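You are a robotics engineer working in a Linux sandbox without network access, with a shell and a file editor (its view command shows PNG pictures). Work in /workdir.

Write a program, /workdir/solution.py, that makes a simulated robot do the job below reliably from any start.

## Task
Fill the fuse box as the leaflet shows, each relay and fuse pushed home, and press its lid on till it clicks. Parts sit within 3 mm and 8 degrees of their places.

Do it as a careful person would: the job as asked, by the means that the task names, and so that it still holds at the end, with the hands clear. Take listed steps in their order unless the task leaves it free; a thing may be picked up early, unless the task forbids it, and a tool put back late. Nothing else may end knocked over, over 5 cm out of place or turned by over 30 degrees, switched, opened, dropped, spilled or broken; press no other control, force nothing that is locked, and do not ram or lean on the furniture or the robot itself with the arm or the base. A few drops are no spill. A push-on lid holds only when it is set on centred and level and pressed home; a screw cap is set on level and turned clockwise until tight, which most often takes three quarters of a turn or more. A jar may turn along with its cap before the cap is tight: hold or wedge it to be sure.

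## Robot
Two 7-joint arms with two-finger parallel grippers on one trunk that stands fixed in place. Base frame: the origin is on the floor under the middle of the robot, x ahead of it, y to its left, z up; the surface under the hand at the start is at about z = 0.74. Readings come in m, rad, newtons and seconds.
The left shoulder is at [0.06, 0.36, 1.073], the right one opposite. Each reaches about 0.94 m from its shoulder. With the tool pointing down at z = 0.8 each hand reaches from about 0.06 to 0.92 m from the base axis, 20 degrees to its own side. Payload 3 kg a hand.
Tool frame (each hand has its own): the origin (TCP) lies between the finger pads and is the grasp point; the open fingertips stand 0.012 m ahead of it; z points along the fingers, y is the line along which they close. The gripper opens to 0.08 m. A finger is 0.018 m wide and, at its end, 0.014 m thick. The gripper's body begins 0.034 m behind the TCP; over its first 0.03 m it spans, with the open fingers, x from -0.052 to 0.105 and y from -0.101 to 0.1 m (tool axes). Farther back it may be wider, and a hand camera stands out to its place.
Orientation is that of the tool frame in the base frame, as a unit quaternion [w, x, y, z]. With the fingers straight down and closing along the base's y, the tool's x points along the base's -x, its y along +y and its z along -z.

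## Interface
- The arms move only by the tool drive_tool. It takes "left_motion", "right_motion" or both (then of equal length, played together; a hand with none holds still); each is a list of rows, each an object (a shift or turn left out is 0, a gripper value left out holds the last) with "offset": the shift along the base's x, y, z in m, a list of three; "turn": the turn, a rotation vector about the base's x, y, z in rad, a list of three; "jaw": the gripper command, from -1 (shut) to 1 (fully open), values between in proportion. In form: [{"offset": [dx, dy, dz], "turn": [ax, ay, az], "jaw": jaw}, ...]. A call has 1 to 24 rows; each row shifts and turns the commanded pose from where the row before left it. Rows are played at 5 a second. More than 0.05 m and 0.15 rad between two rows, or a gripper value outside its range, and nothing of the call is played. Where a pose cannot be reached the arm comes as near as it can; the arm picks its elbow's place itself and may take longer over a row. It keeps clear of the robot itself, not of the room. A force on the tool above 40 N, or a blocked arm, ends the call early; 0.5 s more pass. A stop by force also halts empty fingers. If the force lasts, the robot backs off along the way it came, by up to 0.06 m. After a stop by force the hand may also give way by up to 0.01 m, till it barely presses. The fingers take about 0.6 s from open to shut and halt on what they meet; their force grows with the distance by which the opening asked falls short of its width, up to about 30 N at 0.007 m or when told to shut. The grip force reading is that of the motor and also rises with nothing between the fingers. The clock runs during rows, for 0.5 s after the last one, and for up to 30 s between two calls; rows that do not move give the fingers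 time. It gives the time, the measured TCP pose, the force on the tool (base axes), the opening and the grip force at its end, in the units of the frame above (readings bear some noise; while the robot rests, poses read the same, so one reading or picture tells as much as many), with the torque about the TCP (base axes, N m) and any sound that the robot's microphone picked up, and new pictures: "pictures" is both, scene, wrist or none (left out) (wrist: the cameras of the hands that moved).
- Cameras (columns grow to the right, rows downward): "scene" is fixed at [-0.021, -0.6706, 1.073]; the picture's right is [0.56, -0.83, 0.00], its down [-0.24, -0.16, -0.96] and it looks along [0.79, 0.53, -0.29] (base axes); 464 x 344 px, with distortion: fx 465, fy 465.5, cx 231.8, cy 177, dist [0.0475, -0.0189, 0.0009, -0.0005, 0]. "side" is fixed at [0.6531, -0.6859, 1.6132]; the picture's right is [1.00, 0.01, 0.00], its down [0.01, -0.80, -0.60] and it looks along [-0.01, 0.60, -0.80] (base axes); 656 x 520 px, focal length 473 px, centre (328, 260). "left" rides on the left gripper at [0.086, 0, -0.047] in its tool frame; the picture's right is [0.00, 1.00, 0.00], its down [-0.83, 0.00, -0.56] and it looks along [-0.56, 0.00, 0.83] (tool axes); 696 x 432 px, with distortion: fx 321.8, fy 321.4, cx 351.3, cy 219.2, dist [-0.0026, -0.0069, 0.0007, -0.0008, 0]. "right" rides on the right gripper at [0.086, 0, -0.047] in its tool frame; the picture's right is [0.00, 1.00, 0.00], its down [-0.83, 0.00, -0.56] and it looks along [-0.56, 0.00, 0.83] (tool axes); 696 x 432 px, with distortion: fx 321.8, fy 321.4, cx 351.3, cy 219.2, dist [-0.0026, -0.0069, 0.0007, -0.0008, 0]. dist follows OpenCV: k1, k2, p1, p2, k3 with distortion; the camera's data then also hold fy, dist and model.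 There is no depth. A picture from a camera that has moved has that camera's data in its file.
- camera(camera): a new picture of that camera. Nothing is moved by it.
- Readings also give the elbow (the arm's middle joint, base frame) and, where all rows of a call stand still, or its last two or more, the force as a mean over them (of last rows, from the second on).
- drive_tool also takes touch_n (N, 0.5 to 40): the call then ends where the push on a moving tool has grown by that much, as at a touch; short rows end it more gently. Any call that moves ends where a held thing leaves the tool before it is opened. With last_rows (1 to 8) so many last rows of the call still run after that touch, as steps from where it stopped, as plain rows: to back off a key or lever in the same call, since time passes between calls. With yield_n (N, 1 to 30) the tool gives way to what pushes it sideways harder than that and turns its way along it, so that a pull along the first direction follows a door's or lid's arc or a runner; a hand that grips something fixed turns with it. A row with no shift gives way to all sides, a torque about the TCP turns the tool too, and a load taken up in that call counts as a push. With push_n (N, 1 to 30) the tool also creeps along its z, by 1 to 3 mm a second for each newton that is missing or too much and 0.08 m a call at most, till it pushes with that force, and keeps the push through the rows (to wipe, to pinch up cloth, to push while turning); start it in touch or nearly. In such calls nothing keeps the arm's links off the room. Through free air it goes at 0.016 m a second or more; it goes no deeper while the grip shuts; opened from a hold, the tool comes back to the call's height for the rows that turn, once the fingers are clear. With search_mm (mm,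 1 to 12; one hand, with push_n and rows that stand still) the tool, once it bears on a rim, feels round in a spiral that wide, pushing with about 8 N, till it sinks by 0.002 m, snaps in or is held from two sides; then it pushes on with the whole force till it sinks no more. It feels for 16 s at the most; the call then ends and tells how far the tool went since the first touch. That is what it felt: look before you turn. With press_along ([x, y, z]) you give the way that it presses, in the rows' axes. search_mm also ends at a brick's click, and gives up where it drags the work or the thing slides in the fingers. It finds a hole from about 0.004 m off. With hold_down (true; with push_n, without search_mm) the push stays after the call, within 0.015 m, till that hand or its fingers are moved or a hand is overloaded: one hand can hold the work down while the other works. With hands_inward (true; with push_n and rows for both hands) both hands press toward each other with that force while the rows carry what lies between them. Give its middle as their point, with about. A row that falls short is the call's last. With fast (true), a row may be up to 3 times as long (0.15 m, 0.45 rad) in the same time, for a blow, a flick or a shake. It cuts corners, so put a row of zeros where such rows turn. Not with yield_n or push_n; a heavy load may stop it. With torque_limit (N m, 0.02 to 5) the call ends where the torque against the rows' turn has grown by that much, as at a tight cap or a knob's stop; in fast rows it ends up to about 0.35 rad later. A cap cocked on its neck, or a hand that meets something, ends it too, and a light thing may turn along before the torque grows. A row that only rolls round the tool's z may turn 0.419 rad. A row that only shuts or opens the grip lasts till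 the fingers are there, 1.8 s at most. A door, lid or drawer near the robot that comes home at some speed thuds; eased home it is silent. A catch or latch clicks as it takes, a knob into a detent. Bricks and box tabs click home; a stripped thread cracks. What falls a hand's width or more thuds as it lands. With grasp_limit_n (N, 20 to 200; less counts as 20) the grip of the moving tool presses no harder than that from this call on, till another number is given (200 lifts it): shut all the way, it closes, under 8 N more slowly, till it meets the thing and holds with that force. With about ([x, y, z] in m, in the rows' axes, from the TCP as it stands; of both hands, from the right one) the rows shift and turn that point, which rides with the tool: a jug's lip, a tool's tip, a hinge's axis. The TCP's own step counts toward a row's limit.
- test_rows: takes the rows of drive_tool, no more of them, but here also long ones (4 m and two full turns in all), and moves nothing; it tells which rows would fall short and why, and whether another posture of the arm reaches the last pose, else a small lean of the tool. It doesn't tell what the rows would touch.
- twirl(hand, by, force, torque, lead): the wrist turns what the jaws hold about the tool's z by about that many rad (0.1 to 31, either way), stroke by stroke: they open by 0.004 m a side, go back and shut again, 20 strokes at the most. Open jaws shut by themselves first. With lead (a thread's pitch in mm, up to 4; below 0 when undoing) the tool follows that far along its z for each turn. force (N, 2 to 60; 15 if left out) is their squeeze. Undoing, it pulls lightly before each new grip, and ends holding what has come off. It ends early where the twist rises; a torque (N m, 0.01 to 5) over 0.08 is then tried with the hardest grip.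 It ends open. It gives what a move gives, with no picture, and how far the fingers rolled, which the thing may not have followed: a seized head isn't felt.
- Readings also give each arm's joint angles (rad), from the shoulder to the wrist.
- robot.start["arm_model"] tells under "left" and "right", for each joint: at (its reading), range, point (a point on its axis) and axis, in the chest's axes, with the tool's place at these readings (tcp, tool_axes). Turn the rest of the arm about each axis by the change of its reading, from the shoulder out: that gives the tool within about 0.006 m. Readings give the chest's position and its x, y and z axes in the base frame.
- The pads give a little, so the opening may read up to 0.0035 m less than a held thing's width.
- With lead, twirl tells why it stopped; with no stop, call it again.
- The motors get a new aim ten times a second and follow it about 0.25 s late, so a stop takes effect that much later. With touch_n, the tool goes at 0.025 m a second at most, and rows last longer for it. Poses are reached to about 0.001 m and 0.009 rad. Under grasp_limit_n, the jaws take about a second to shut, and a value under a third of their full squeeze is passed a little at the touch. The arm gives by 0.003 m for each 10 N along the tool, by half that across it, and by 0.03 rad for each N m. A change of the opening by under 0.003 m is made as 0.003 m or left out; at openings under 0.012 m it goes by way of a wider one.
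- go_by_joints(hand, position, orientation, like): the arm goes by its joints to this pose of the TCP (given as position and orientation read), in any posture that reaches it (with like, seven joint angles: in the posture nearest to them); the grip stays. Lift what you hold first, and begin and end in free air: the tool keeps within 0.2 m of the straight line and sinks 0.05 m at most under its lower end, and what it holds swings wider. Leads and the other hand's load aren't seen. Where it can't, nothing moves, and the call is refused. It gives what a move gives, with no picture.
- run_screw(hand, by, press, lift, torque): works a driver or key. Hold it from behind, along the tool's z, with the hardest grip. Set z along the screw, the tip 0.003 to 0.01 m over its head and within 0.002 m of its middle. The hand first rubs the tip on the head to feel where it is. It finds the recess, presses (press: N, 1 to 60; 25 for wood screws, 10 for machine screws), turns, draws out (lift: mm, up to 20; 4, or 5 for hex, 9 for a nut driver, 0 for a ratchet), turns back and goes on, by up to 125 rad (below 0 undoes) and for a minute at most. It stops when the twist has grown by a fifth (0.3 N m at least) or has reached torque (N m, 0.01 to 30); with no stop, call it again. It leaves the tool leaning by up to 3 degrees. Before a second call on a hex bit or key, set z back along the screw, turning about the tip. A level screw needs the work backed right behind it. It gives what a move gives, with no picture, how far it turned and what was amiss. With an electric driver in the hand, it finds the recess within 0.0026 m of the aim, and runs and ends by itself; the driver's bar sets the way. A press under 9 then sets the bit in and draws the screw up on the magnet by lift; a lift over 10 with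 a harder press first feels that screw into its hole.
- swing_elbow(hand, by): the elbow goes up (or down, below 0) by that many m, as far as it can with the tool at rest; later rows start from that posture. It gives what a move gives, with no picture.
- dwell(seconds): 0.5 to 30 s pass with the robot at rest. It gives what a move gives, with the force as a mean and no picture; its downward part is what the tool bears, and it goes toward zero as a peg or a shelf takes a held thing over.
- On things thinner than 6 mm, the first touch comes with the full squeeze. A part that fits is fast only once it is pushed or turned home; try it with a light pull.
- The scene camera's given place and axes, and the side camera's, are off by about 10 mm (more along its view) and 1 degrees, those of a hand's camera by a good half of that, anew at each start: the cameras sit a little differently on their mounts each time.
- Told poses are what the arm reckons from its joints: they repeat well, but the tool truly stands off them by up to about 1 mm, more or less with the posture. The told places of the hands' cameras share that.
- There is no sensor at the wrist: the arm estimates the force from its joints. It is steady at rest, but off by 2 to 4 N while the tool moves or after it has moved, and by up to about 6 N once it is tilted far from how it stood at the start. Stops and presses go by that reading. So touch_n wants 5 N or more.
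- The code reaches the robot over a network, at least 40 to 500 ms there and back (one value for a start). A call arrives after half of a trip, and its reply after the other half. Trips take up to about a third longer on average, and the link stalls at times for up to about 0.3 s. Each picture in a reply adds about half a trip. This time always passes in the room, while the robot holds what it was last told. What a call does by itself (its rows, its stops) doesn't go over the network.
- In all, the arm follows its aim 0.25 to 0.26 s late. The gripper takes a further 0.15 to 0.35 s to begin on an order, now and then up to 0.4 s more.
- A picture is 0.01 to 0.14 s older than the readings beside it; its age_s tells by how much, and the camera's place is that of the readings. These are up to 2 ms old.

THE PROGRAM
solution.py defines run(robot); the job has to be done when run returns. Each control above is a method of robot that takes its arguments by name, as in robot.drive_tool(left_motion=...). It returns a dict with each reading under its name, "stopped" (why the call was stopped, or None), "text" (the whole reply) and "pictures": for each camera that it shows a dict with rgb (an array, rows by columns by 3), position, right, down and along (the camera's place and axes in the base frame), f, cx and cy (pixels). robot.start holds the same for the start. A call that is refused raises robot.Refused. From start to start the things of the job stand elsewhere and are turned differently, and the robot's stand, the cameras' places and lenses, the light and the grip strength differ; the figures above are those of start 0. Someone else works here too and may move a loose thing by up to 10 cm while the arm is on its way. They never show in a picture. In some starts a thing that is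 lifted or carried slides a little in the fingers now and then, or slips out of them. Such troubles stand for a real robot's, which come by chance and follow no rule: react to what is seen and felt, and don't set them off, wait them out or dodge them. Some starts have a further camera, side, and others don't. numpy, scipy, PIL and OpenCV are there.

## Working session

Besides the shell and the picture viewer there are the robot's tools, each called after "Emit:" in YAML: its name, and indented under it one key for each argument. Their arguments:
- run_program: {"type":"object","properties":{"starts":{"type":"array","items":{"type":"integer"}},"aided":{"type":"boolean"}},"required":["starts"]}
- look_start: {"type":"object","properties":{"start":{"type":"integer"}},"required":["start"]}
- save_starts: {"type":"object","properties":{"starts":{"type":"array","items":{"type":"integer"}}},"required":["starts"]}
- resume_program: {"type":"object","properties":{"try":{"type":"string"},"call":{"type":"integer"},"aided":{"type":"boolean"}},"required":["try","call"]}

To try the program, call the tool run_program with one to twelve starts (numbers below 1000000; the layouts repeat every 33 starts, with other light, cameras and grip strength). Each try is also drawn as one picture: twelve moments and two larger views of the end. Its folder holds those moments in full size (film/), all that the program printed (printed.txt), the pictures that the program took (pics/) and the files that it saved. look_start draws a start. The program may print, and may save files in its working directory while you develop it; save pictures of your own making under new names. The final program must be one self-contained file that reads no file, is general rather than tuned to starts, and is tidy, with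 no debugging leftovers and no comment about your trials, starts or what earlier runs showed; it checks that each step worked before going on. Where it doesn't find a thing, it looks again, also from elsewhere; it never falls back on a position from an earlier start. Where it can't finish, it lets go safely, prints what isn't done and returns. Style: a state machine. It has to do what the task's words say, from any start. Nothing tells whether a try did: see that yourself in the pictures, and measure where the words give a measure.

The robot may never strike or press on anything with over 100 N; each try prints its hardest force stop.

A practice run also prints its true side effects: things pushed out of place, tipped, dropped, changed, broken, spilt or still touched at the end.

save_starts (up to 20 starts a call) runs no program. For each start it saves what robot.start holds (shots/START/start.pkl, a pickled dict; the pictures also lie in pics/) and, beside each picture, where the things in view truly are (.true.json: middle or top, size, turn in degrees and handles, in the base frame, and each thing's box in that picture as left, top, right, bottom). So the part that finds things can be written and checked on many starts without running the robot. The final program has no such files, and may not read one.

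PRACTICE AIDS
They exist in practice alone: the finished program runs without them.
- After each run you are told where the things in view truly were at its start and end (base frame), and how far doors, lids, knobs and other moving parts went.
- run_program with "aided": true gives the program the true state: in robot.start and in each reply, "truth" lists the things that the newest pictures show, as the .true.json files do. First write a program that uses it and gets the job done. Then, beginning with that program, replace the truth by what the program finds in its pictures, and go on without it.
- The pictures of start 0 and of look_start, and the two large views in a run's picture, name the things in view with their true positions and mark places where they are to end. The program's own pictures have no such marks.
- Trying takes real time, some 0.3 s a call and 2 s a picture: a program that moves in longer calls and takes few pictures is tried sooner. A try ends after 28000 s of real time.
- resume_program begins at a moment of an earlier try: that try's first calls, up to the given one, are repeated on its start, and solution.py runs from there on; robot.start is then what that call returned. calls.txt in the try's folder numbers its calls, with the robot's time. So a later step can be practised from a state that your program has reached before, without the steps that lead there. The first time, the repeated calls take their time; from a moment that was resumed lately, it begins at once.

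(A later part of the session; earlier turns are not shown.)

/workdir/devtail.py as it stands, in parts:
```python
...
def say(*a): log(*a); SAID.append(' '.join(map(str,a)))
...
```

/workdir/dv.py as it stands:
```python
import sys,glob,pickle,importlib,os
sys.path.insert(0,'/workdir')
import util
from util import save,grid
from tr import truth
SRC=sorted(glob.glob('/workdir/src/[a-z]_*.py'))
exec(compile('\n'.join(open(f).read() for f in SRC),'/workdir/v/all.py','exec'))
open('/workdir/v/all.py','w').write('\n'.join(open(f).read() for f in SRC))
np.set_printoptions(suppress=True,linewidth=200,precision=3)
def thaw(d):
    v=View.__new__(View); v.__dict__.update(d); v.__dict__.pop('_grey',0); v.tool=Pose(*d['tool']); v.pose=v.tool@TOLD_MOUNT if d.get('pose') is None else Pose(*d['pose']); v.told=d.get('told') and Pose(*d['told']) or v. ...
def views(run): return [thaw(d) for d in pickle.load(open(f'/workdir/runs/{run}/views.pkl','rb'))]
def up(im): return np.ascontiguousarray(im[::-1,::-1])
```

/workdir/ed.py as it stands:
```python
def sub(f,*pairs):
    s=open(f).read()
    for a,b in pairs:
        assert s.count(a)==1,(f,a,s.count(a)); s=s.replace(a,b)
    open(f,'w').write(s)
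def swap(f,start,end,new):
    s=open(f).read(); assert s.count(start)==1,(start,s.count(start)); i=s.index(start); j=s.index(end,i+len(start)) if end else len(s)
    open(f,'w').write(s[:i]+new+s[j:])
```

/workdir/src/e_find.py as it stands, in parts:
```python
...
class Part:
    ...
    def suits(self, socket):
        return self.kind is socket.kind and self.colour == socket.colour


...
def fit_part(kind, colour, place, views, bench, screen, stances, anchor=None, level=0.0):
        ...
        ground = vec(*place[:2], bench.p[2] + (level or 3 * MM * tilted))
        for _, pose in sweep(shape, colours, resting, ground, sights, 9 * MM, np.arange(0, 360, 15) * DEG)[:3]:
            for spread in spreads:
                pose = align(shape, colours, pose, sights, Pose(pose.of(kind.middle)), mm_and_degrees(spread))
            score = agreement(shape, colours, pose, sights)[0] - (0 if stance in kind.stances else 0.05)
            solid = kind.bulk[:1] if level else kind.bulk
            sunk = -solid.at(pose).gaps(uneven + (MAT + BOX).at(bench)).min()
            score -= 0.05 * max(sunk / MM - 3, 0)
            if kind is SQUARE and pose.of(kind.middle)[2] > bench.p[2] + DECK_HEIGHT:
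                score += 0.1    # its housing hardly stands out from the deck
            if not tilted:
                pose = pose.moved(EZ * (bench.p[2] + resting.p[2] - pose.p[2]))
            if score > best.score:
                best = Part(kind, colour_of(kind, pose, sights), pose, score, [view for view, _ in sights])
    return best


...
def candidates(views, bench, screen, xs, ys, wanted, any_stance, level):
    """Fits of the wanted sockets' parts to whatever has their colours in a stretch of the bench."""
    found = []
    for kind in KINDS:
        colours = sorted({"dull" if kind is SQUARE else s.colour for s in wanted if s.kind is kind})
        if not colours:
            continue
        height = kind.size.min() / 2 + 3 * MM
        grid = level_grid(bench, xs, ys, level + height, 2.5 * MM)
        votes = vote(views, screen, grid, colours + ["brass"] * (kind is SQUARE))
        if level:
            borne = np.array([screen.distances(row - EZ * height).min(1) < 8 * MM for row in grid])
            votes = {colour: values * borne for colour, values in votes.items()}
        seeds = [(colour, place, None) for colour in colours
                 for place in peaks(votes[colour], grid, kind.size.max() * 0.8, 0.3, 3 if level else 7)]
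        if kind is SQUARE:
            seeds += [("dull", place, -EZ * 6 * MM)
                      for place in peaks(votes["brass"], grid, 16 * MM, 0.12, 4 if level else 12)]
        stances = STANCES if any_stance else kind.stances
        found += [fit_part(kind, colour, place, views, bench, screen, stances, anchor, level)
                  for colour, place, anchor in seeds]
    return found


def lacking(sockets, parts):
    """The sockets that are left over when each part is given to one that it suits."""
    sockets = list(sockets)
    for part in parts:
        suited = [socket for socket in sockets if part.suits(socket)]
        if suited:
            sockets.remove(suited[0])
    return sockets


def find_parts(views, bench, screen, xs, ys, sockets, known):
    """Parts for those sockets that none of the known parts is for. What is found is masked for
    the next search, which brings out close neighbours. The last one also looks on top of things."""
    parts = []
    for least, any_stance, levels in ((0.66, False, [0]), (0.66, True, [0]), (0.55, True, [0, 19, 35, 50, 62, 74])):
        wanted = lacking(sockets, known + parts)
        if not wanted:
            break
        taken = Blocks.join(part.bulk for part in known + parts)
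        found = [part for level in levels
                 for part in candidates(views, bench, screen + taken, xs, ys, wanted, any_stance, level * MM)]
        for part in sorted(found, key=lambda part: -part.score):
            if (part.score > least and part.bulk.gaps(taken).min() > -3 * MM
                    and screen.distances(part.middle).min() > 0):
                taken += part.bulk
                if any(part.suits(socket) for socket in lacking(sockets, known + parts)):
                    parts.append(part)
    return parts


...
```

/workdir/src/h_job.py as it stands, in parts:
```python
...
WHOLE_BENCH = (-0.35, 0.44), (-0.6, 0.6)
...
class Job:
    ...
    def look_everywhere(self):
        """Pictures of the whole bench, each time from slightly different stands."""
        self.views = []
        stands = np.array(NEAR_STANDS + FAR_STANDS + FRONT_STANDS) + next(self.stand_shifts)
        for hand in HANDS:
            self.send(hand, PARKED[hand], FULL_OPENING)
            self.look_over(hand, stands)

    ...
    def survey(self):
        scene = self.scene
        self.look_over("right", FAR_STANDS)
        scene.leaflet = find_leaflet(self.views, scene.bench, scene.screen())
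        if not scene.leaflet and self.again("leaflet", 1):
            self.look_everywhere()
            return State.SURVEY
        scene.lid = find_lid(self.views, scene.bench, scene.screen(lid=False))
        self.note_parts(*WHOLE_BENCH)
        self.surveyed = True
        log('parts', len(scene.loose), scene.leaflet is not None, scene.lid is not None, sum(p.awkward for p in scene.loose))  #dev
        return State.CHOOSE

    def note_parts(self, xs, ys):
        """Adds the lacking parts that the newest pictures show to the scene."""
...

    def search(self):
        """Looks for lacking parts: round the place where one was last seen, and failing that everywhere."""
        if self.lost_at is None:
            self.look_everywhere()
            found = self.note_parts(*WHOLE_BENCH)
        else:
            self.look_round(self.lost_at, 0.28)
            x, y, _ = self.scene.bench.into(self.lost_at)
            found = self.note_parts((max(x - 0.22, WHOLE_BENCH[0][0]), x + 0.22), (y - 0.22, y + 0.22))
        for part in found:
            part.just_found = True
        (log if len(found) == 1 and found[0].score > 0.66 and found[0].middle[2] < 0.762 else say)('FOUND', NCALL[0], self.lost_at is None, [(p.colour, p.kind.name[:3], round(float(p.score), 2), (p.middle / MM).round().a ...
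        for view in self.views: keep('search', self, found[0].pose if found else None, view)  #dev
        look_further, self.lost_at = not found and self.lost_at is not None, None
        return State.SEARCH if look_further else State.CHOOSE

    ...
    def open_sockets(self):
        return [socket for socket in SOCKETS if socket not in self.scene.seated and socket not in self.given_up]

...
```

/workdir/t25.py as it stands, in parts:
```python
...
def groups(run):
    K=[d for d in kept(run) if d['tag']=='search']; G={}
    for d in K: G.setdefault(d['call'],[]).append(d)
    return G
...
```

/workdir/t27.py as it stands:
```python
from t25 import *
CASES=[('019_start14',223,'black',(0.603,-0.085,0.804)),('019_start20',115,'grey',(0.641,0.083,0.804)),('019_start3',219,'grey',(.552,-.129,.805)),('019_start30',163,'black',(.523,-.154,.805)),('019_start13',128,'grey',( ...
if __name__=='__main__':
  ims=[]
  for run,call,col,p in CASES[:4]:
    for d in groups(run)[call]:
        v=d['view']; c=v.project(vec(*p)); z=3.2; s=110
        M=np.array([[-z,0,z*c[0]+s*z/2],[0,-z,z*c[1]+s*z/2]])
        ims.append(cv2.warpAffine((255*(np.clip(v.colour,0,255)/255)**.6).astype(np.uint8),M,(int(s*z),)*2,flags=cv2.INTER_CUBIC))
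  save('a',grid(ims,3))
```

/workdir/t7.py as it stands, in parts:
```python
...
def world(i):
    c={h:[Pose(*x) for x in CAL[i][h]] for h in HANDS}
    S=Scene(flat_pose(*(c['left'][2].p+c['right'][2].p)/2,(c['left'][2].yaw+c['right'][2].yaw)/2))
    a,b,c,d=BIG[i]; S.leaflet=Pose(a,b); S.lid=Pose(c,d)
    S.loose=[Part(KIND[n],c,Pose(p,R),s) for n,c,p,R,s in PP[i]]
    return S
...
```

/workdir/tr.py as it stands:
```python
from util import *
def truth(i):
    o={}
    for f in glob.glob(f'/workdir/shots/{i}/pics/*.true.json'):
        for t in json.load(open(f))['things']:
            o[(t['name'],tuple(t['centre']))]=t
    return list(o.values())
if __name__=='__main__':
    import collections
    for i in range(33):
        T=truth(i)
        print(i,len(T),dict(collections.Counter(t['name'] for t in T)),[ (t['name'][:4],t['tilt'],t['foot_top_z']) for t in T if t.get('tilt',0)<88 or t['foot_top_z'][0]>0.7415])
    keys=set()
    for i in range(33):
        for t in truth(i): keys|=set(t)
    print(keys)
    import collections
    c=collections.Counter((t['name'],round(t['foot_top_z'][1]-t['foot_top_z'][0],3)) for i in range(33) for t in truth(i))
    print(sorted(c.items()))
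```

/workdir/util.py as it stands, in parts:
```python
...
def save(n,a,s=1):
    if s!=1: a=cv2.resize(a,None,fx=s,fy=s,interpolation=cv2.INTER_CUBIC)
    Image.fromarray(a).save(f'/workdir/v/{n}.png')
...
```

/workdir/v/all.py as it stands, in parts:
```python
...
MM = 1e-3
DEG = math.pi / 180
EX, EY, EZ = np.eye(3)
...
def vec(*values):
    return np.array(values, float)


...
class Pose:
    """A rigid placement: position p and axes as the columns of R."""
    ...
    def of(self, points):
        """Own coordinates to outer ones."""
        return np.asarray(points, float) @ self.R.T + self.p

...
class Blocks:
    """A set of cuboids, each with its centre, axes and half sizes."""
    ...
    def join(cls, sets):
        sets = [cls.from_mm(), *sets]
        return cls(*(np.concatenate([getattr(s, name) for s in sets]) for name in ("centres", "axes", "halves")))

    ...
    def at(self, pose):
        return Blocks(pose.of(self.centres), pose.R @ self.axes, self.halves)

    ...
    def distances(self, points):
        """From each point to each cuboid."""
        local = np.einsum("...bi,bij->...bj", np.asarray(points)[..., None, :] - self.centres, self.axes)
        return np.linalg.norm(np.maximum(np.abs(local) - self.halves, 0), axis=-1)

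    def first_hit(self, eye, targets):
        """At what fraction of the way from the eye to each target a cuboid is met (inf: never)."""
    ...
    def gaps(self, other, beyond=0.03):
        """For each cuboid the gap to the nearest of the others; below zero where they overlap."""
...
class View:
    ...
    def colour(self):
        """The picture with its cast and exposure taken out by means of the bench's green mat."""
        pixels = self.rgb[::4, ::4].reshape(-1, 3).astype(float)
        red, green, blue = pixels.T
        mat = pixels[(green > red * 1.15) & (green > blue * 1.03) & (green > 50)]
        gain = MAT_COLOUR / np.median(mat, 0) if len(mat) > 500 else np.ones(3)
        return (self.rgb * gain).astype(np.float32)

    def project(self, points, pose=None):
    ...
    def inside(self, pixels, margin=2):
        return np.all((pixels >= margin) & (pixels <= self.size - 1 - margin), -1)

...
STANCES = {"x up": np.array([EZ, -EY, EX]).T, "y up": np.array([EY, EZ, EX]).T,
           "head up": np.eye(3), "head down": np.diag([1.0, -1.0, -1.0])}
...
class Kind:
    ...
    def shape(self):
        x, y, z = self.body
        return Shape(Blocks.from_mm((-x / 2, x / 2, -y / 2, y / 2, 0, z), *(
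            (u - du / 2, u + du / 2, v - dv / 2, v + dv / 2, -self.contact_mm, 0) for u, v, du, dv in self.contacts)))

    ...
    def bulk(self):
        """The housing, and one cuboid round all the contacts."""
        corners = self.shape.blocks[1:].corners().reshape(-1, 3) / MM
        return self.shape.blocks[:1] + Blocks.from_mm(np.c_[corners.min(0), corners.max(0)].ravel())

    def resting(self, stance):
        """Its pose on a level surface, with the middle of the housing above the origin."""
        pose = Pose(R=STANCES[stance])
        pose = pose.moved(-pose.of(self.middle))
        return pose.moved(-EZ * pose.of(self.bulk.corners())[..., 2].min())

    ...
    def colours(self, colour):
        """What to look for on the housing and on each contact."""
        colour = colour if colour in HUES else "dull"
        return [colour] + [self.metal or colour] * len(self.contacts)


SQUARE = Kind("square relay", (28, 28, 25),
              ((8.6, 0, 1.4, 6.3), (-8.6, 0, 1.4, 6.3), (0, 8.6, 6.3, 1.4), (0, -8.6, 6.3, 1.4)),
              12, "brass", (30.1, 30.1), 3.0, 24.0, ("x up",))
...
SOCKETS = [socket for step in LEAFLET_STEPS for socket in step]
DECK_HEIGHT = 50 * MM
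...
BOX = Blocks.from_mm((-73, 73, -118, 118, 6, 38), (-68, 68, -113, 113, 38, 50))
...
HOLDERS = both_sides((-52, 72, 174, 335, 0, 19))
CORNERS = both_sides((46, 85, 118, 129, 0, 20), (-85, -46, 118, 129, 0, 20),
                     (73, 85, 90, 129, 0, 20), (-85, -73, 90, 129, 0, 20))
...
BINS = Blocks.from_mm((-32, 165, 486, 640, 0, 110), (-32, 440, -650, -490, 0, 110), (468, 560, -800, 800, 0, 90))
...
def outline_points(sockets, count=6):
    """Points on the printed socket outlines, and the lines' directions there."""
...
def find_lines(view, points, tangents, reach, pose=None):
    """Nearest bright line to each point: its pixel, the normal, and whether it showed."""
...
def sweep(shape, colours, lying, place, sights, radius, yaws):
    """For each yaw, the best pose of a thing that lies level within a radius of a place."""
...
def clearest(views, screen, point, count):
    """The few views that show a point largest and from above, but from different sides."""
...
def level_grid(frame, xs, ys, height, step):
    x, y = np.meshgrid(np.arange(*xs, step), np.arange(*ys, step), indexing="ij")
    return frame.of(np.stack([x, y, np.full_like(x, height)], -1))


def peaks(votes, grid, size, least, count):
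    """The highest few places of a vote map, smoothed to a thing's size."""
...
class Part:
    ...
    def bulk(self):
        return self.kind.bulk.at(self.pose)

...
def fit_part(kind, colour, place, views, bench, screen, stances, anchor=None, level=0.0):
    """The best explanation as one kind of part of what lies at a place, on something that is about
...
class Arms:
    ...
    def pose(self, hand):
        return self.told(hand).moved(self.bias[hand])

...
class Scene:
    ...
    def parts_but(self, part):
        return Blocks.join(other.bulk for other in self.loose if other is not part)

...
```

```bash
cd /workdir && export OMP_NUM_THREADS=1 && cat > t30.py <<'E'
from t28 import *
import time
CASES=CASES+[('020_start14',408,'black',(0.607,-0.09,0.809)),('020_start14',444,'black',(0.607,-0.09,0.809)),('020_start20',114,'grey',(0.625,0.139,0.809)),('020_start20',149,'grey',(0.625,0.139,0.809)),('020_start7',239,'black',(0,0,0)),('020_start7',275,'black',(0,0,0)),('020_start22',239,'black',(.649,.026,.803)),('020_start27',83,'black',(.554,-.011,.803))]
def setup(case):
    run,call,col,p=case; g=groups(run)[call]; V=[d['view'] for d in g]; deck=g[0]['deck']
    bench=deck@Pose(-EZ*DECK_HEIGHT)
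    screen=(BOX+HOLDERS+CORNERS+BINS).at(bench)+Blocks.join(s.kind.bulk.at(deck@s.place) for s in SOCKETS[:g[0]['socket']])
    return V,deck,bench,screen
def one(case):
    V,deck,bench,screen=setup(case); t0=time.time(); R=[]; k=SQUARE
    for place in level_grid(deck,(-.056,.057),(-.1,.101),.014,.025).reshape(-1,3):
        sights=clearest(V,screen,place,3)
        if not sights: continue
        for st,top in (("x up",360),("head up",90),("head down",90)):
            m,P=sweep(k.shape,k.colours('dull'),k.resting(st),vec(*place[:2],deck.p[2]),sights,.018,np.arange(0,top,15)*DEG)[0]
            if k.bulk[:1].at(P).gaps(screen).min()>-.003: R.append((m,st,P.of(k.middle)))
    R.sort(key=lambda r:-r[0]); out=[]; t1=time.time()
    for m,st,p in R[:6]:
        P=fit_part(k,'dull',p,V,bench,screen,[st],None,DECK_HEIGHT)
        out.append('%.2f %s e%d -> %.2f e%d %s'%(m,st,np.linalg.norm(p-case[3])/MM,P.score-.1,np.linalg.norm(P.middle-case[3])/MM,P.colour[0]))
    return '%s %s %.0fs\n   '%(case[0],case[1],t1-t0)+' | '.join(out)
if __name__=='__main__': print('\n'.join(Pool(2).map(one,CASES,1)))
E
time python t30.py
```

```text
019_start14 223 18s
   0.52 x up e5 -> 0.53 e5 b | 0.50 head up e174 -> 0.35 e173 b | 0.50 x up e5 -> 0.53 e5 b | 0.50 x up e181 -> 0.38 e181 b | 0.48 x up e28 -> 0.37 e30 b | 0.47 head up e73 -> 0.30 e73 b
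019_start20 115 18s
   0.62 x up e13 -> 0.55 e13 g | 0.55 head up e60 -> 0.38 e61 b | 0.54 head up e55 -> 0.32 e53 b | 0.53 head up e120 -> 0.36 e121 b | 0.52 x up e124 -> 0.45 e120 b | 0.51 x up e106 -> 0.30 e105 b
019_start3 219 17s
   0.78 x up e1 -> 0.57 e0 g | 0.61 head up e10 -> 0.46 e1 g | 0.56 head down e2 -> 0.33 e1 g | 0.52 head up e149 -> 0.44 e146 b | 0.51 x up e157 -> 0.44 e157 b | 0.50 x up e40 -> 0.26 e41 b
019_start30 163 19s
   0.65 x up e0 -> 0.58 e0 b | 0.53 head up e37 -> 0.32 e37 b | 0.52 head up e48 -> 0.31 e49 b | 0.49 head up e10 -> 0.40 e2 b | 0.49 x up e143 -> 0.27 e145 b | 0.48 head down e28 -> 0.29 e25 b
019_start13 128 18s
   0.74 x up e1 -> 0.57 e0 g | 0.59 head up e9 -> 0.45 e0 g | 0.56 head down e2 -> 0.31 e0 g | 0.50 head up e88 -> 0.34 e90 b | 0.50 head up e96 -> 0.36 e96 b | 0.48 x up e95 -> 0.37 e95 b
019_start19 212 17s
   0.70 x up e0 -> 0.71 e0 g | 0.57 head up e11 -> 0.60 e1 g | 0.56 head down e3 -> 0.40 e1 g | 0.54 x up e211 -> 0.42 e211 b | 0.54 x up e158 -> 0.40 e160 b | 0.52 x up e105 -> 0.40 e105 b
020_start14 408 18s
   0.49 head up e189 -> 0.33 e188 g | 0.49 head up e74 -> 0.30 e73 b | 0.46 x up e191 -> 0.32 e192 b | 0.45 x up e31 -> 0.37 e28 g | 0.45 head up e168 -> 0.28 e168 b | 0.44 x up e144 -> 0.33 e145 b
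020_start14 444 17s
   0.48 x up e146 -> 0.33 e145 b | 0.47 x up e208 -> 0.13 e201 b | 0.45 head up e9 -> 0.33 e9 b | 0.45 head down e206 -> 0.03 e204 b | 0.45 x up e202 -> 0.33 e201 b | 0.45 head up e20 -> 0.42 e22 b
020_start20 114 18s
   0.58 head up e5 -> 0.39 e5 g | 0.56 head up e114 -> 0.38 e115 b | 0.53 head up e5 -> 0.39 e5 g | 0.53 head up e144 -> 0.38 e147 b | 0.52 x up e69 -> 0.40 e66 b | 0.48 x up e139 -> 0.30 e138 b
020_start20 149 17s
   0.61 head up e6 -> 0.44 e5 g | 0.56 head up e5 -> 0.44 e5 g | 0.49 x up e18 -> 0.39 e23 b | 0.46 head up e68 -> 0.29 e68 b | 0.46 head up e109 -> 0.31 e109 b | 0.44 x up e118 -> 0.34 e115 b
020_start7 239 14s
   0.46 head up e978 -> 0.28 e979 b | 0.45 x up e972 -> 0.36 e975 b | 0.42 head up e979 -> 0.26 e979 b | 0.42 x up e990 -> 0.31 e988 b | 0.41 x up e955 -> 0.35 e950 b | 0.41 x up e1002 -> 0.32 e1003 b
020_start7 275 17s
   0.48 head up e970 -> 0.32 e972 b | 0.48 head up e1030 -> 0.31 e1028 b | 0.47 head up e1030 -> 0.30 e1029 b | 0.47 x up e1028 -> 0.35 e1028 b | 0.46 head up e981 -> 0.29 e984 b | 0.45 x up e1023 -> 0.34 e1023 b
020_start22 239 17s
   0.56 x up e2 -> 0.51 e1 b | 0.52 x up e111 -> 0.28 e110 b | 0.51 head up e106 -> 0.34 e107 b | 0.49 head up e13 -> 0.32 e7 b | 0.47 head up e97 -> 0.17 e90 b | 0.46 head up e89 -> 0.33 e90 b
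020_start27 83 16s
   0.49 x up e2 -> 0.56 e0 b | 0.49 x up e3 -> 0.56 e0 b | 0.46 x up e179 -> 0.37 e179 b | 0.46 head up e158 -> 0.28 e161 b | 0.46 head up e161 -> 0.28 e160 b | 0.46 x up e41 -> 0.42 e36 b
real	2m22.855s
user	4m36.478s
sys	0m1.549s
```

```bash
cd /workdir && export OMP_NUM_THREADS=1 && python - <<'E'
from ed import *
sub('src/e_find.py',
('''            if kind is SQUARE and pose.of(kind.middle)[2] > bench.p[2] + DECK_HEIGHT:
                score += 0.1    # its housing hardly stands out from the deck
''',''),
('''def lacking(sockets, parts):''','''def covered_places(views, deck, screen):
    """Places over the deck where something unknown hides the printed outlines."""
    points, tangents = outline_points(SOCKETS, 10)
    points, tangents = deck.of(points), tangents @ deck.R.T
    grid = level_grid(deck, (-0.075, 0.075), (-0.12, 0.12), 18 * MM, 2.5 * MM)
    hidden, due = np.zeros(grid.shape[:2]), np.full(grid.shape[:2], 3.0)
    for view, around in clearest(views, screen, deck.p + EZ * 0.04, 5):
        shown = view.inside(view.project(points), 6) & (around.first_hit(view.pose.p, points + EZ * MM) > 1)
        missing = ~find_lines(view, points, tangents, 1.5)[2]
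        crossings = points + (view.pose.p - points) * 18 * MM / (view.pose.p[2] - deck.p[2])
        near = np.linalg.norm(grid[:, :, None] - crossings[shown], axis=-1) < 14 * MM
        hidden, due = hidden + near @ missing[shown].astype(float), due + near.sum(-1)
    global DBG; DBG = hidden / due  #dev
    return peaks(hidden / due, grid, 14 * MM, 0.3, 2)


def lacking(sockets, parts):'''))
E
cat > t31.py <<'E'
from t30 import *
import dv
def one(case):
    V,deck,bench,screen=setup(case); t0=time.time()
    C=covered_places(V,deck,screen); out=[]; D=covered_places.__globals__['DBG']
    for p in C:
        P=fit_part(SQUARE,'dull',p,V,bench,screen,STANCES,None,DECK_HEIGHT)
        out.append('e%d -> %.2f e%d %s %s'%(np.linalg.norm((p-case[3])[:2])/MM,P.score,np.linalg.norm((P.middle-case[3])[:2])/MM,P.colour,P.pose.R[2].round(1)))
    return '%s %s %.0fs max %.2f  '%(case[0],case[1],time.time()-t0,D.max())+' | '.join(out),D
if __name__=='__main__':
    R=Pool(2).map(one,CASES,1); print('\n'.join(r[0] for r in R))
    save('a',grid([cv2.resize(np.repeat((r[1][::-1,::-1]*255).astype(np.uint8)[...,None],3,2),None,fx=2.5,fy=2.5) for r in R],4))
E
python t31.py
```

```text
019_start14 223 3s max 0.86  e5 -> 0.53 e5 black [ 1. -0. -0.]
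019_start20 115 3s max 0.80  e8 -> 0.55 e12 grey [1.  0.  0.1]
019_start3 219 5s max 0.95  e1 -> 0.57 e0 grey [ 1. -0.  0.] | e164 -> 0.52 e175 black [-0.  -0.1  1. ]
019_start30 163 5s max 0.82  e2 -> 0.58 e0 black [ 1.  -0.  -0.1] | e142 -> 0.31 e136 grey [ 1.  -0.1  0.2]
019_start13 128 3s max 0.91  e3 -> 0.57 e0 grey [ 1. -0.  0.]
019_start19 212 5s max 0.77  e7 -> 0.71 e0 grey [ 1. -0.  0.] | e124 -> 0.43 e132 grey [-0.  0.  1.]
020_start14 408 4s max 0.89  e1 -> 0.44 e0 black [ 0.  0. -1.] | e127 -> 0.37 e117 grey [ 0.  -0.1  1. ]
020_start14 444 4s max 0.91  e2 -> 0.42 e1 black [-0. -0. -1.] | e129 -> 0.42 e119 grey [-0.   0.1  1. ]
020_start20 114 3s max 0.87  e4 -> 0.39 e3 grey [ 0. -0.  1.]
020_start20 149 5s max 0.73  e53 -> 0.44 e64 black [0.9 0.3 0.2] | e4 -> 0.44 e4 grey [-0. -0.  1.]
020_start7 239 4s max 0.43  e569 -> 0.31 e561 black [ 0.1 -0.2  1. ] | e556 -> 0.28 e554 black [ 1.   0.1 -0. ]
020_start7 275 1s max 0.57  
020_start22 239 5s max 0.94  e1 -> 0.51 e0 black [ 1. -0. -0.] | e86 -> 0.49 e94 grey [-0.1 -0.   1. ]
020_start27 83 3s max 0.83  e1 -> 0.56 e0 black [ 1.  -0.  -0.1]
```

View /workdir/v/a.png

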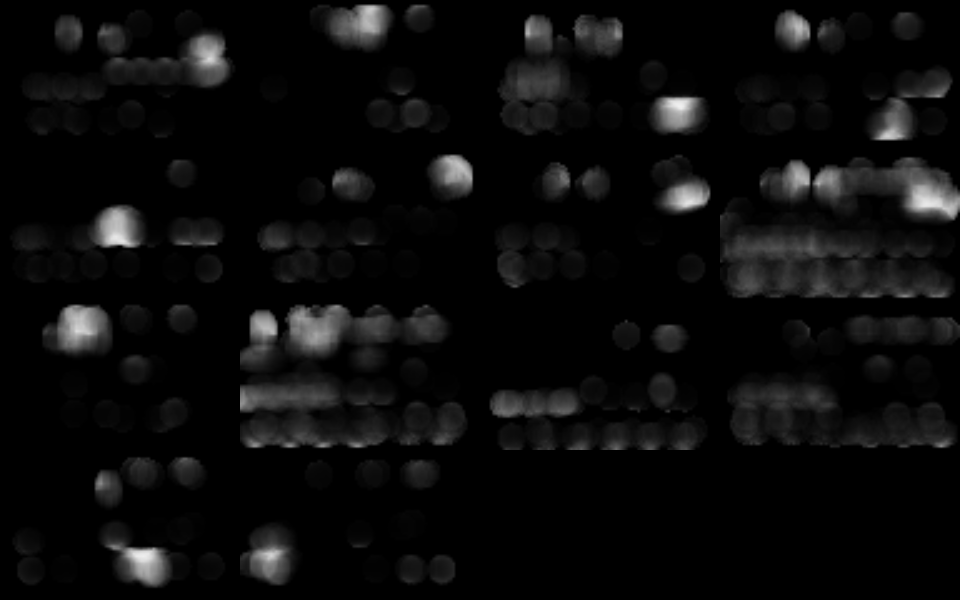

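```bash
cd /workdir && export OMP_NUM_THREADS=1 && python - <<'E'
from ed import *
sub('src/e_find.py',
('''    points, tangents = deck.of(points), tangents @ deck.R.T
''','''    points, tangents = deck.of(points), tangents @ deck.R.T
    free = screen.distances(points + EZ * 8 * MM).min(1) > 4 * MM
'''),
('deck.p + EZ * 0.04, 5):','deck.p + EZ * 0.04, 3):'),
('shown = view.inside(view.project(points), 6) & (around','shown = free & view.inside(view.project(points), 6) & (around'),
('peaks(hidden / due, grid, 14 * MM, 0.3, 2)','peaks(hidden / due, grid, 14 * MM, 0.45, 1)'))
E
python t31.py
```

```text
019_start14 223 3s max 0.86  e5 -> 0.53 e5 black [ 1. -0. -0.]
019_start20 115 3s max 0.80  e8 -> 0.55 e12 grey [1.  0.  0.1]
019_start3 219 2s max 0.95  e1 -> 0.57 e0 grey [ 1. -0.  0.]
019_start30 163 2s max 0.82  e2 -> 0.58 e0 black [ 1.  -0.  -0.1]
019_start13 128 2s max 0.91  e3 -> 0.57 e0 grey [ 1. -0.  0.]
019_start19 212 2s max 0.77  e7 -> 0.71 e0 grey [ 1. -0.  0.]
020_start14 408 3s max 0.89  e1 -> 0.44 e0 black [ 0.  0. -1.]
020_start14 444 2s max 0.91  e2 -> 0.42 e1 black [-0. -0. -1.]
020_start20 114 3s max 0.87  e7 -> 0.39 e3 grey [0. 0. 1.]
020_start20 149 2s max 0.58  e13 -> 0.30 e21 black [-0.2 -0.   1. ]
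020_start7 239 0s max 0.43  
020_start7 275 1s max 0.33  
020_start22 239 3s max 0.94  e1 -> 0.51 e0 black [ 1. -0. -0.]
020_start27 83 3s max 0.83  e1 -> 0.56 e0 black [ 1.  -0.  -0.1]
```

```bash
cd /workdir && export OMP_NUM_THREADS=1 && python - <<'E'
from ed import *
swap('src/e_find.py','def covered_places(','def lacking(','''def relays_on_deck(views, bench, screen):
    """A square relay hardly stands out from the deck, but it gives itself away by hiding the printed outlines."""
    deck = bench @ Pose(EZ * DECK_HEIGHT)
    points, tangents = outline_points(SOCKETS, 10)
    points, tangents = deck.of(points), tangents @ deck.R.T
    free = screen.distances(points + EZ * 8 * MM).min(1) > 4 * MM
    grid = level_grid(deck, (-0.075, 0.075), (-0.12, 0.12), 18 * MM, 2.5 * MM)
    hidden, due = np.zeros(grid.shape[:2]), np.full(grid.shape[:2], 3.0)
    for view, around in clearest(views, screen, deck.p + EZ * 0.04, 3):
        shown = free & view.inside(view.project(points), 6) & (around.first_hit(view.pose.p, points + EZ * MM) > 1)
        missing = ~find_lines(view, points, tangents, 1.5)[2]
        crossings = points + (view.pose.p - points) * 18 * MM / (view.pose.p[2] - deck.p[2])
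        near = np.linalg.norm(grid[:, :, None] - crossings[shown], axis=-1) < 14 * MM
        hidden, due = hidden + near @ missing[shown].astype(float), due + near.sum(-1)
    fits = [fit_part(SQUARE, "dull", place, views, bench, screen, STANCES, level=DECK_HEIGHT)
            for place in peaks(hidden / due, grid, 14 * MM, 0.45, 1)]
    return [replace(part, score=part.score + 0.2) for part in fits]


''')
sub('src/e_find.py',
('''            borne = np.array([screen.distances(row - EZ * height).min(1) < 8 * MM for row in grid])
''','''            level_topped = screen[np.abs(screen.axes[:, 2]).max(1) > 0.99]
            borne = np.array([level_topped.distances(row - EZ * height).min(1) < 8 * MM for row in grid])
'''),
('''        for part in sorted(found, key=lambda part: -part.score):
''','''        if any(levels) and any(socket.kind is SQUARE for socket in wanted):
            found += relays_on_deck(views, bench, screen + taken)
        for part in sorted(found, key=lambda part: -part.score):
'''))
sub('src/h_job.py',
('''            self.look_everywhere()
            found = self.note_parts(*WHOLE_BENCH)
''','''            self.look_everywhere()
            found = self.note_parts_afresh()
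'''),
('''    def search(self):
''','''    def note_parts_afresh(self):
        """A falling part may have pushed others away, so old places count only where nothing new is known."""
        scene = self.scene
        remembered, scene.loose = scene.loose, []
        found = self.note_parts(*WHOLE_BENCH)
        for part in remembered:
            if (any(part.suits(socket) for socket in lacking(self.open_sockets(), scene.loose))
                    and part.bulk.gaps(scene.parts_but(part)).min() > -3 * MM):
                scene.loose.append(part)
        return found

    def search(self):
'''),
('''        (log if len(found) == 1 and''','''        if len(found) > 3: say('FOUNDALL', NCALL[0], len(found), len(self.scene.loose), len(self.open_sockets()), round(min(p.score for p in found), 2))  #dev
        (log if len(found) > 3 or len(found) == 1 and'''))
E
cat > t32.py <<'E'
from t30 import *
from t7 import world
def one(a):
    run,call=a; g=groups(run)[call]; V=[d['view'] for d in g]; deck=g[0]['deck']; n=g[0]['socket']
    S=world(int(run.split('start')[1])); S.deck=deck; S.seated={s:Part(s.kind,s.colour,deck@s.place,1) for s in SOCKETS[:n]}; t0=time.time()
    P=find_parts(V,S.bench,S.screen(),*WHOLE_BENCH,SOCKETS[n:],[])
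    return '%s %d/%d %.0fs '%(a,len(P),18-n,time.time()-t0)+str([(p.colour,round(float(p.score),2),(p.middle/MM).round().astype(int).tolist()) for p in P if p.kind is SQUARE or p.score<.66])+str([str(s) for s in lacking(SOCKETS[n:],P)])
if __name__=='__main__': print('\n'.join(Pool(2).map(one,[('020_start7',275),('020_start7',311),('020_start7',353),('020_start14',444),('020_start14',480),('020_start20',149),('017_start25',966),('016_start17',973)],1)))
E
time python t32.py
```

```text
('020_start7', 275) 16/16 44s [('grey', 0.85, [744, 131, 755]), ('black', 0.68, [432, -120, 753])][]
('020_start7', 311) 16/16 44s [('grey', 0.87, [744, 131, 755]), ('black', 0.7, [433, -121, 753])][]
('020_start7', 353) 16/16 28s [('grey', 0.85, [743, 132, 755]), ('black', 0.72, [433, -120, 753])][]
('020_start14', 444) 16/16 70s [('grey', 0.71, [426, 377, 754]), ('black', 0.62, [608, -89, 802])][]
('020_start14', 480) 16/16 75s [('grey', 0.75, [426, 377, 754]), ('black', 0.63, [608, -90, 803])][]
('020_start20', 149) 16/17 72s [('black', 0.76, [693, 183, 755]), ('grey', 0.67, [655, 256, 760])]['grey square relay (socket at 44, -81 mm)']
('017_start25', 966) 1/1 1s [][]
('016_start17', 973) 1/1 1s [][]
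real	3m6.686s
user	5m32.598s
sys	0m1.076s
```

```bash
cd /workdir && ls && cat build.sh && wc -l src/*.py && cat devexp_sab.py && cat devexp_plain.py && cat devtail.py
```

```text
allbox.py
big.pkl
boxfit.py
build.sh
bundle.py
bundle2.py
cal.pkl
cal_all.py
col0.py
data.py
dev_survey.py
devexp.py
devexp_plain.py
devexp_sab.py
devtail.py
dv.py
ed.py
env0.py
flakes.py
he.py
kv.py
lg.py
lg2.py
lg3.py
lg4.py
log.txt
mounts.pkl
parts.pkl
parts0.py
pics
pnp.pkl
pnp2.pkl
ref.npy
rows.npy
runs
shades.pkl
shots
show.py
solution.py
src
src_bak17
start0
t1.py
t10.py
t11.py
t12.py
t13.py
t14.py
t15.py
t16.py
t17.py
t18.py
t19.py
t2.py
t20.py
t21.py
t22.py
t23.py
t24.py
t25.py
t26.py
t27.py
t28.py
t29.py
t3.py
t30.py
t31.py
t32.py
t4.py
t5.py
t6.py
t7.py
t8.py
t9.py
tr.py
util.py
v
viz.py
xlib.py
xlib2.py
#!/bin/bash
cd /workdir
if [ "$1" = final ]; then cat src/[a-z]_*.py | grep -v '#dev$' > solution.py
else cat src/[a-z]_*.py > solution.py; python - <<'P'
t=open('devtail.py').read().replace("exec(open('/workdir/devexp.py').read())",open('devexp.py').read())
open('solution.py','a').write(t)
P
fi
python -c "import ast;ast.parse(open('solution.py').read())" && wc -l solution.py
   257 src/a_core.py
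   188 src/b_model.py
   124 src/c_box.py
   197 src/d_fit.py
   253 src/e_find.py
   209 src/f_arms.py
   340 src/g_plan.py
   614 src/h_job.py
  2182 total
def checkpoint(job,state):
    if job.given_up or job.tries['recover']>18: raise RuntimeError('dev abort')
RNG=np.random.default_rng()
SAB=[int(RNG.integers(0,2)),int(RNG.integers(2,4)),int(RNG.integers(4,7)),int(RNG.integers(7,12)),int(RNG.integers(12,18))]
def dev_offset(job):
    if SOCKETS.index(job.socket) in SAB and job.again(('sab',job.socket),1):
        hand=job.holder; deck=job.scene.deck
        P=Pose(deck.of(job.socket.place.p+vec(RNG.uniform(-.03,.0) if job.socket.x_mm>20 else RNG.uniform(-.015,.015) if job.socket.x_mm>-20 else RNG.uniform(0,.04),RNG.uniform(-.02,.02),.055+.022)),inserting_axes(hand,deck)@rot(RNG.normal(0,.1,3)))
        job.travel(hand,P); job.arms.set_opening(hand,.05); job.arms.set_opening(hand,0)
        raise Interrupted('SAB%d'%SOCKETS.index(job.socket))
    return np.zeros(3)
def checkpoint(job,state):
    if job.given_up or job.tries['recover']>10: raise RuntimeError('dev abort')


import sys, pickle, os, time, traceback, copy
LOG=open('log.txt','w')
np.set_printoptions(suppress=True,linewidth=250,precision=3,formatter={'float':lambda x:('%.1f'%x if abs(x)>=1.5 or x==0 else '%.3f'%x)})
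def log(*a): print(*a,file=LOG,flush=True)
def say(*a): log(*a); SAID.append(' '.join(map(str,a)))
SAID=[]; KEPT=[]; NCALL=[0]; LAST={}
def vd(v): return dict(hand=v.hand,opening=v.opening,rgb=v.rgb,focal=v.focal,centre=v.centre,dist=v.dist,size=v.size,tool=(v.tool.p,v.tool.R),pose=(v.pose.p,v.pose.R),told=(v.told.p,v.told.R))
def keep(tag,job,pose=None,view=None):
    v=view or LAST['view']
    with open('kept.pkl','ab') as f: pickle.dump(dict(tag=tag,view=vd(v),kind=job.part and job.part.kind.name,colour=job.part and job.part.colour,pose=pose and (pose.p,pose.R),socket=SOCKETS.index(job.socket) if job.socket else None,deck=(job.scene.deck.p,job.scene.deck.R),call=NCALL[0]),f)
def checkpoint(job,state): pass
def dev_offset(job): return np.zeros(3)
_look=Arms.look
def look(self,hand):
    NCALL[0]+=1; LAST['view']=_look(self,hand); return LAST['view']
Arms.look=look
_play=Arms.play
def play(self,motions,**o):
    NCALL[0]+=1; r=_play(self,motions,**o); R=self.reading
    for h in motions:
        log('      #%d'%NCALL[0],h[0],len(motions[h]),'t%.0f'%R['clock'],self.pose(h).p*1e3,'F',self.force(h),'w%.1f'%(self.opening(h)*1e3),'q',np.round(R[h+'_joint angles'],1).tolist(),R['stopped'] or '',R.get('heard',''))
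    return r
Arms.play=play
exec(open('/workdir/devexp.py').read())
def run(robot):
    t=time.time(); job=Job(robot)
    try: job.run()
    except Exception: say(traceback.format_exc())
    print('seated',len(job.scene.seated),'snaps',job.arms.clicks,'clock',job.arms.reading['clock'],'real %.0f'%(time.time()-t),'; '.join(SAID))
```

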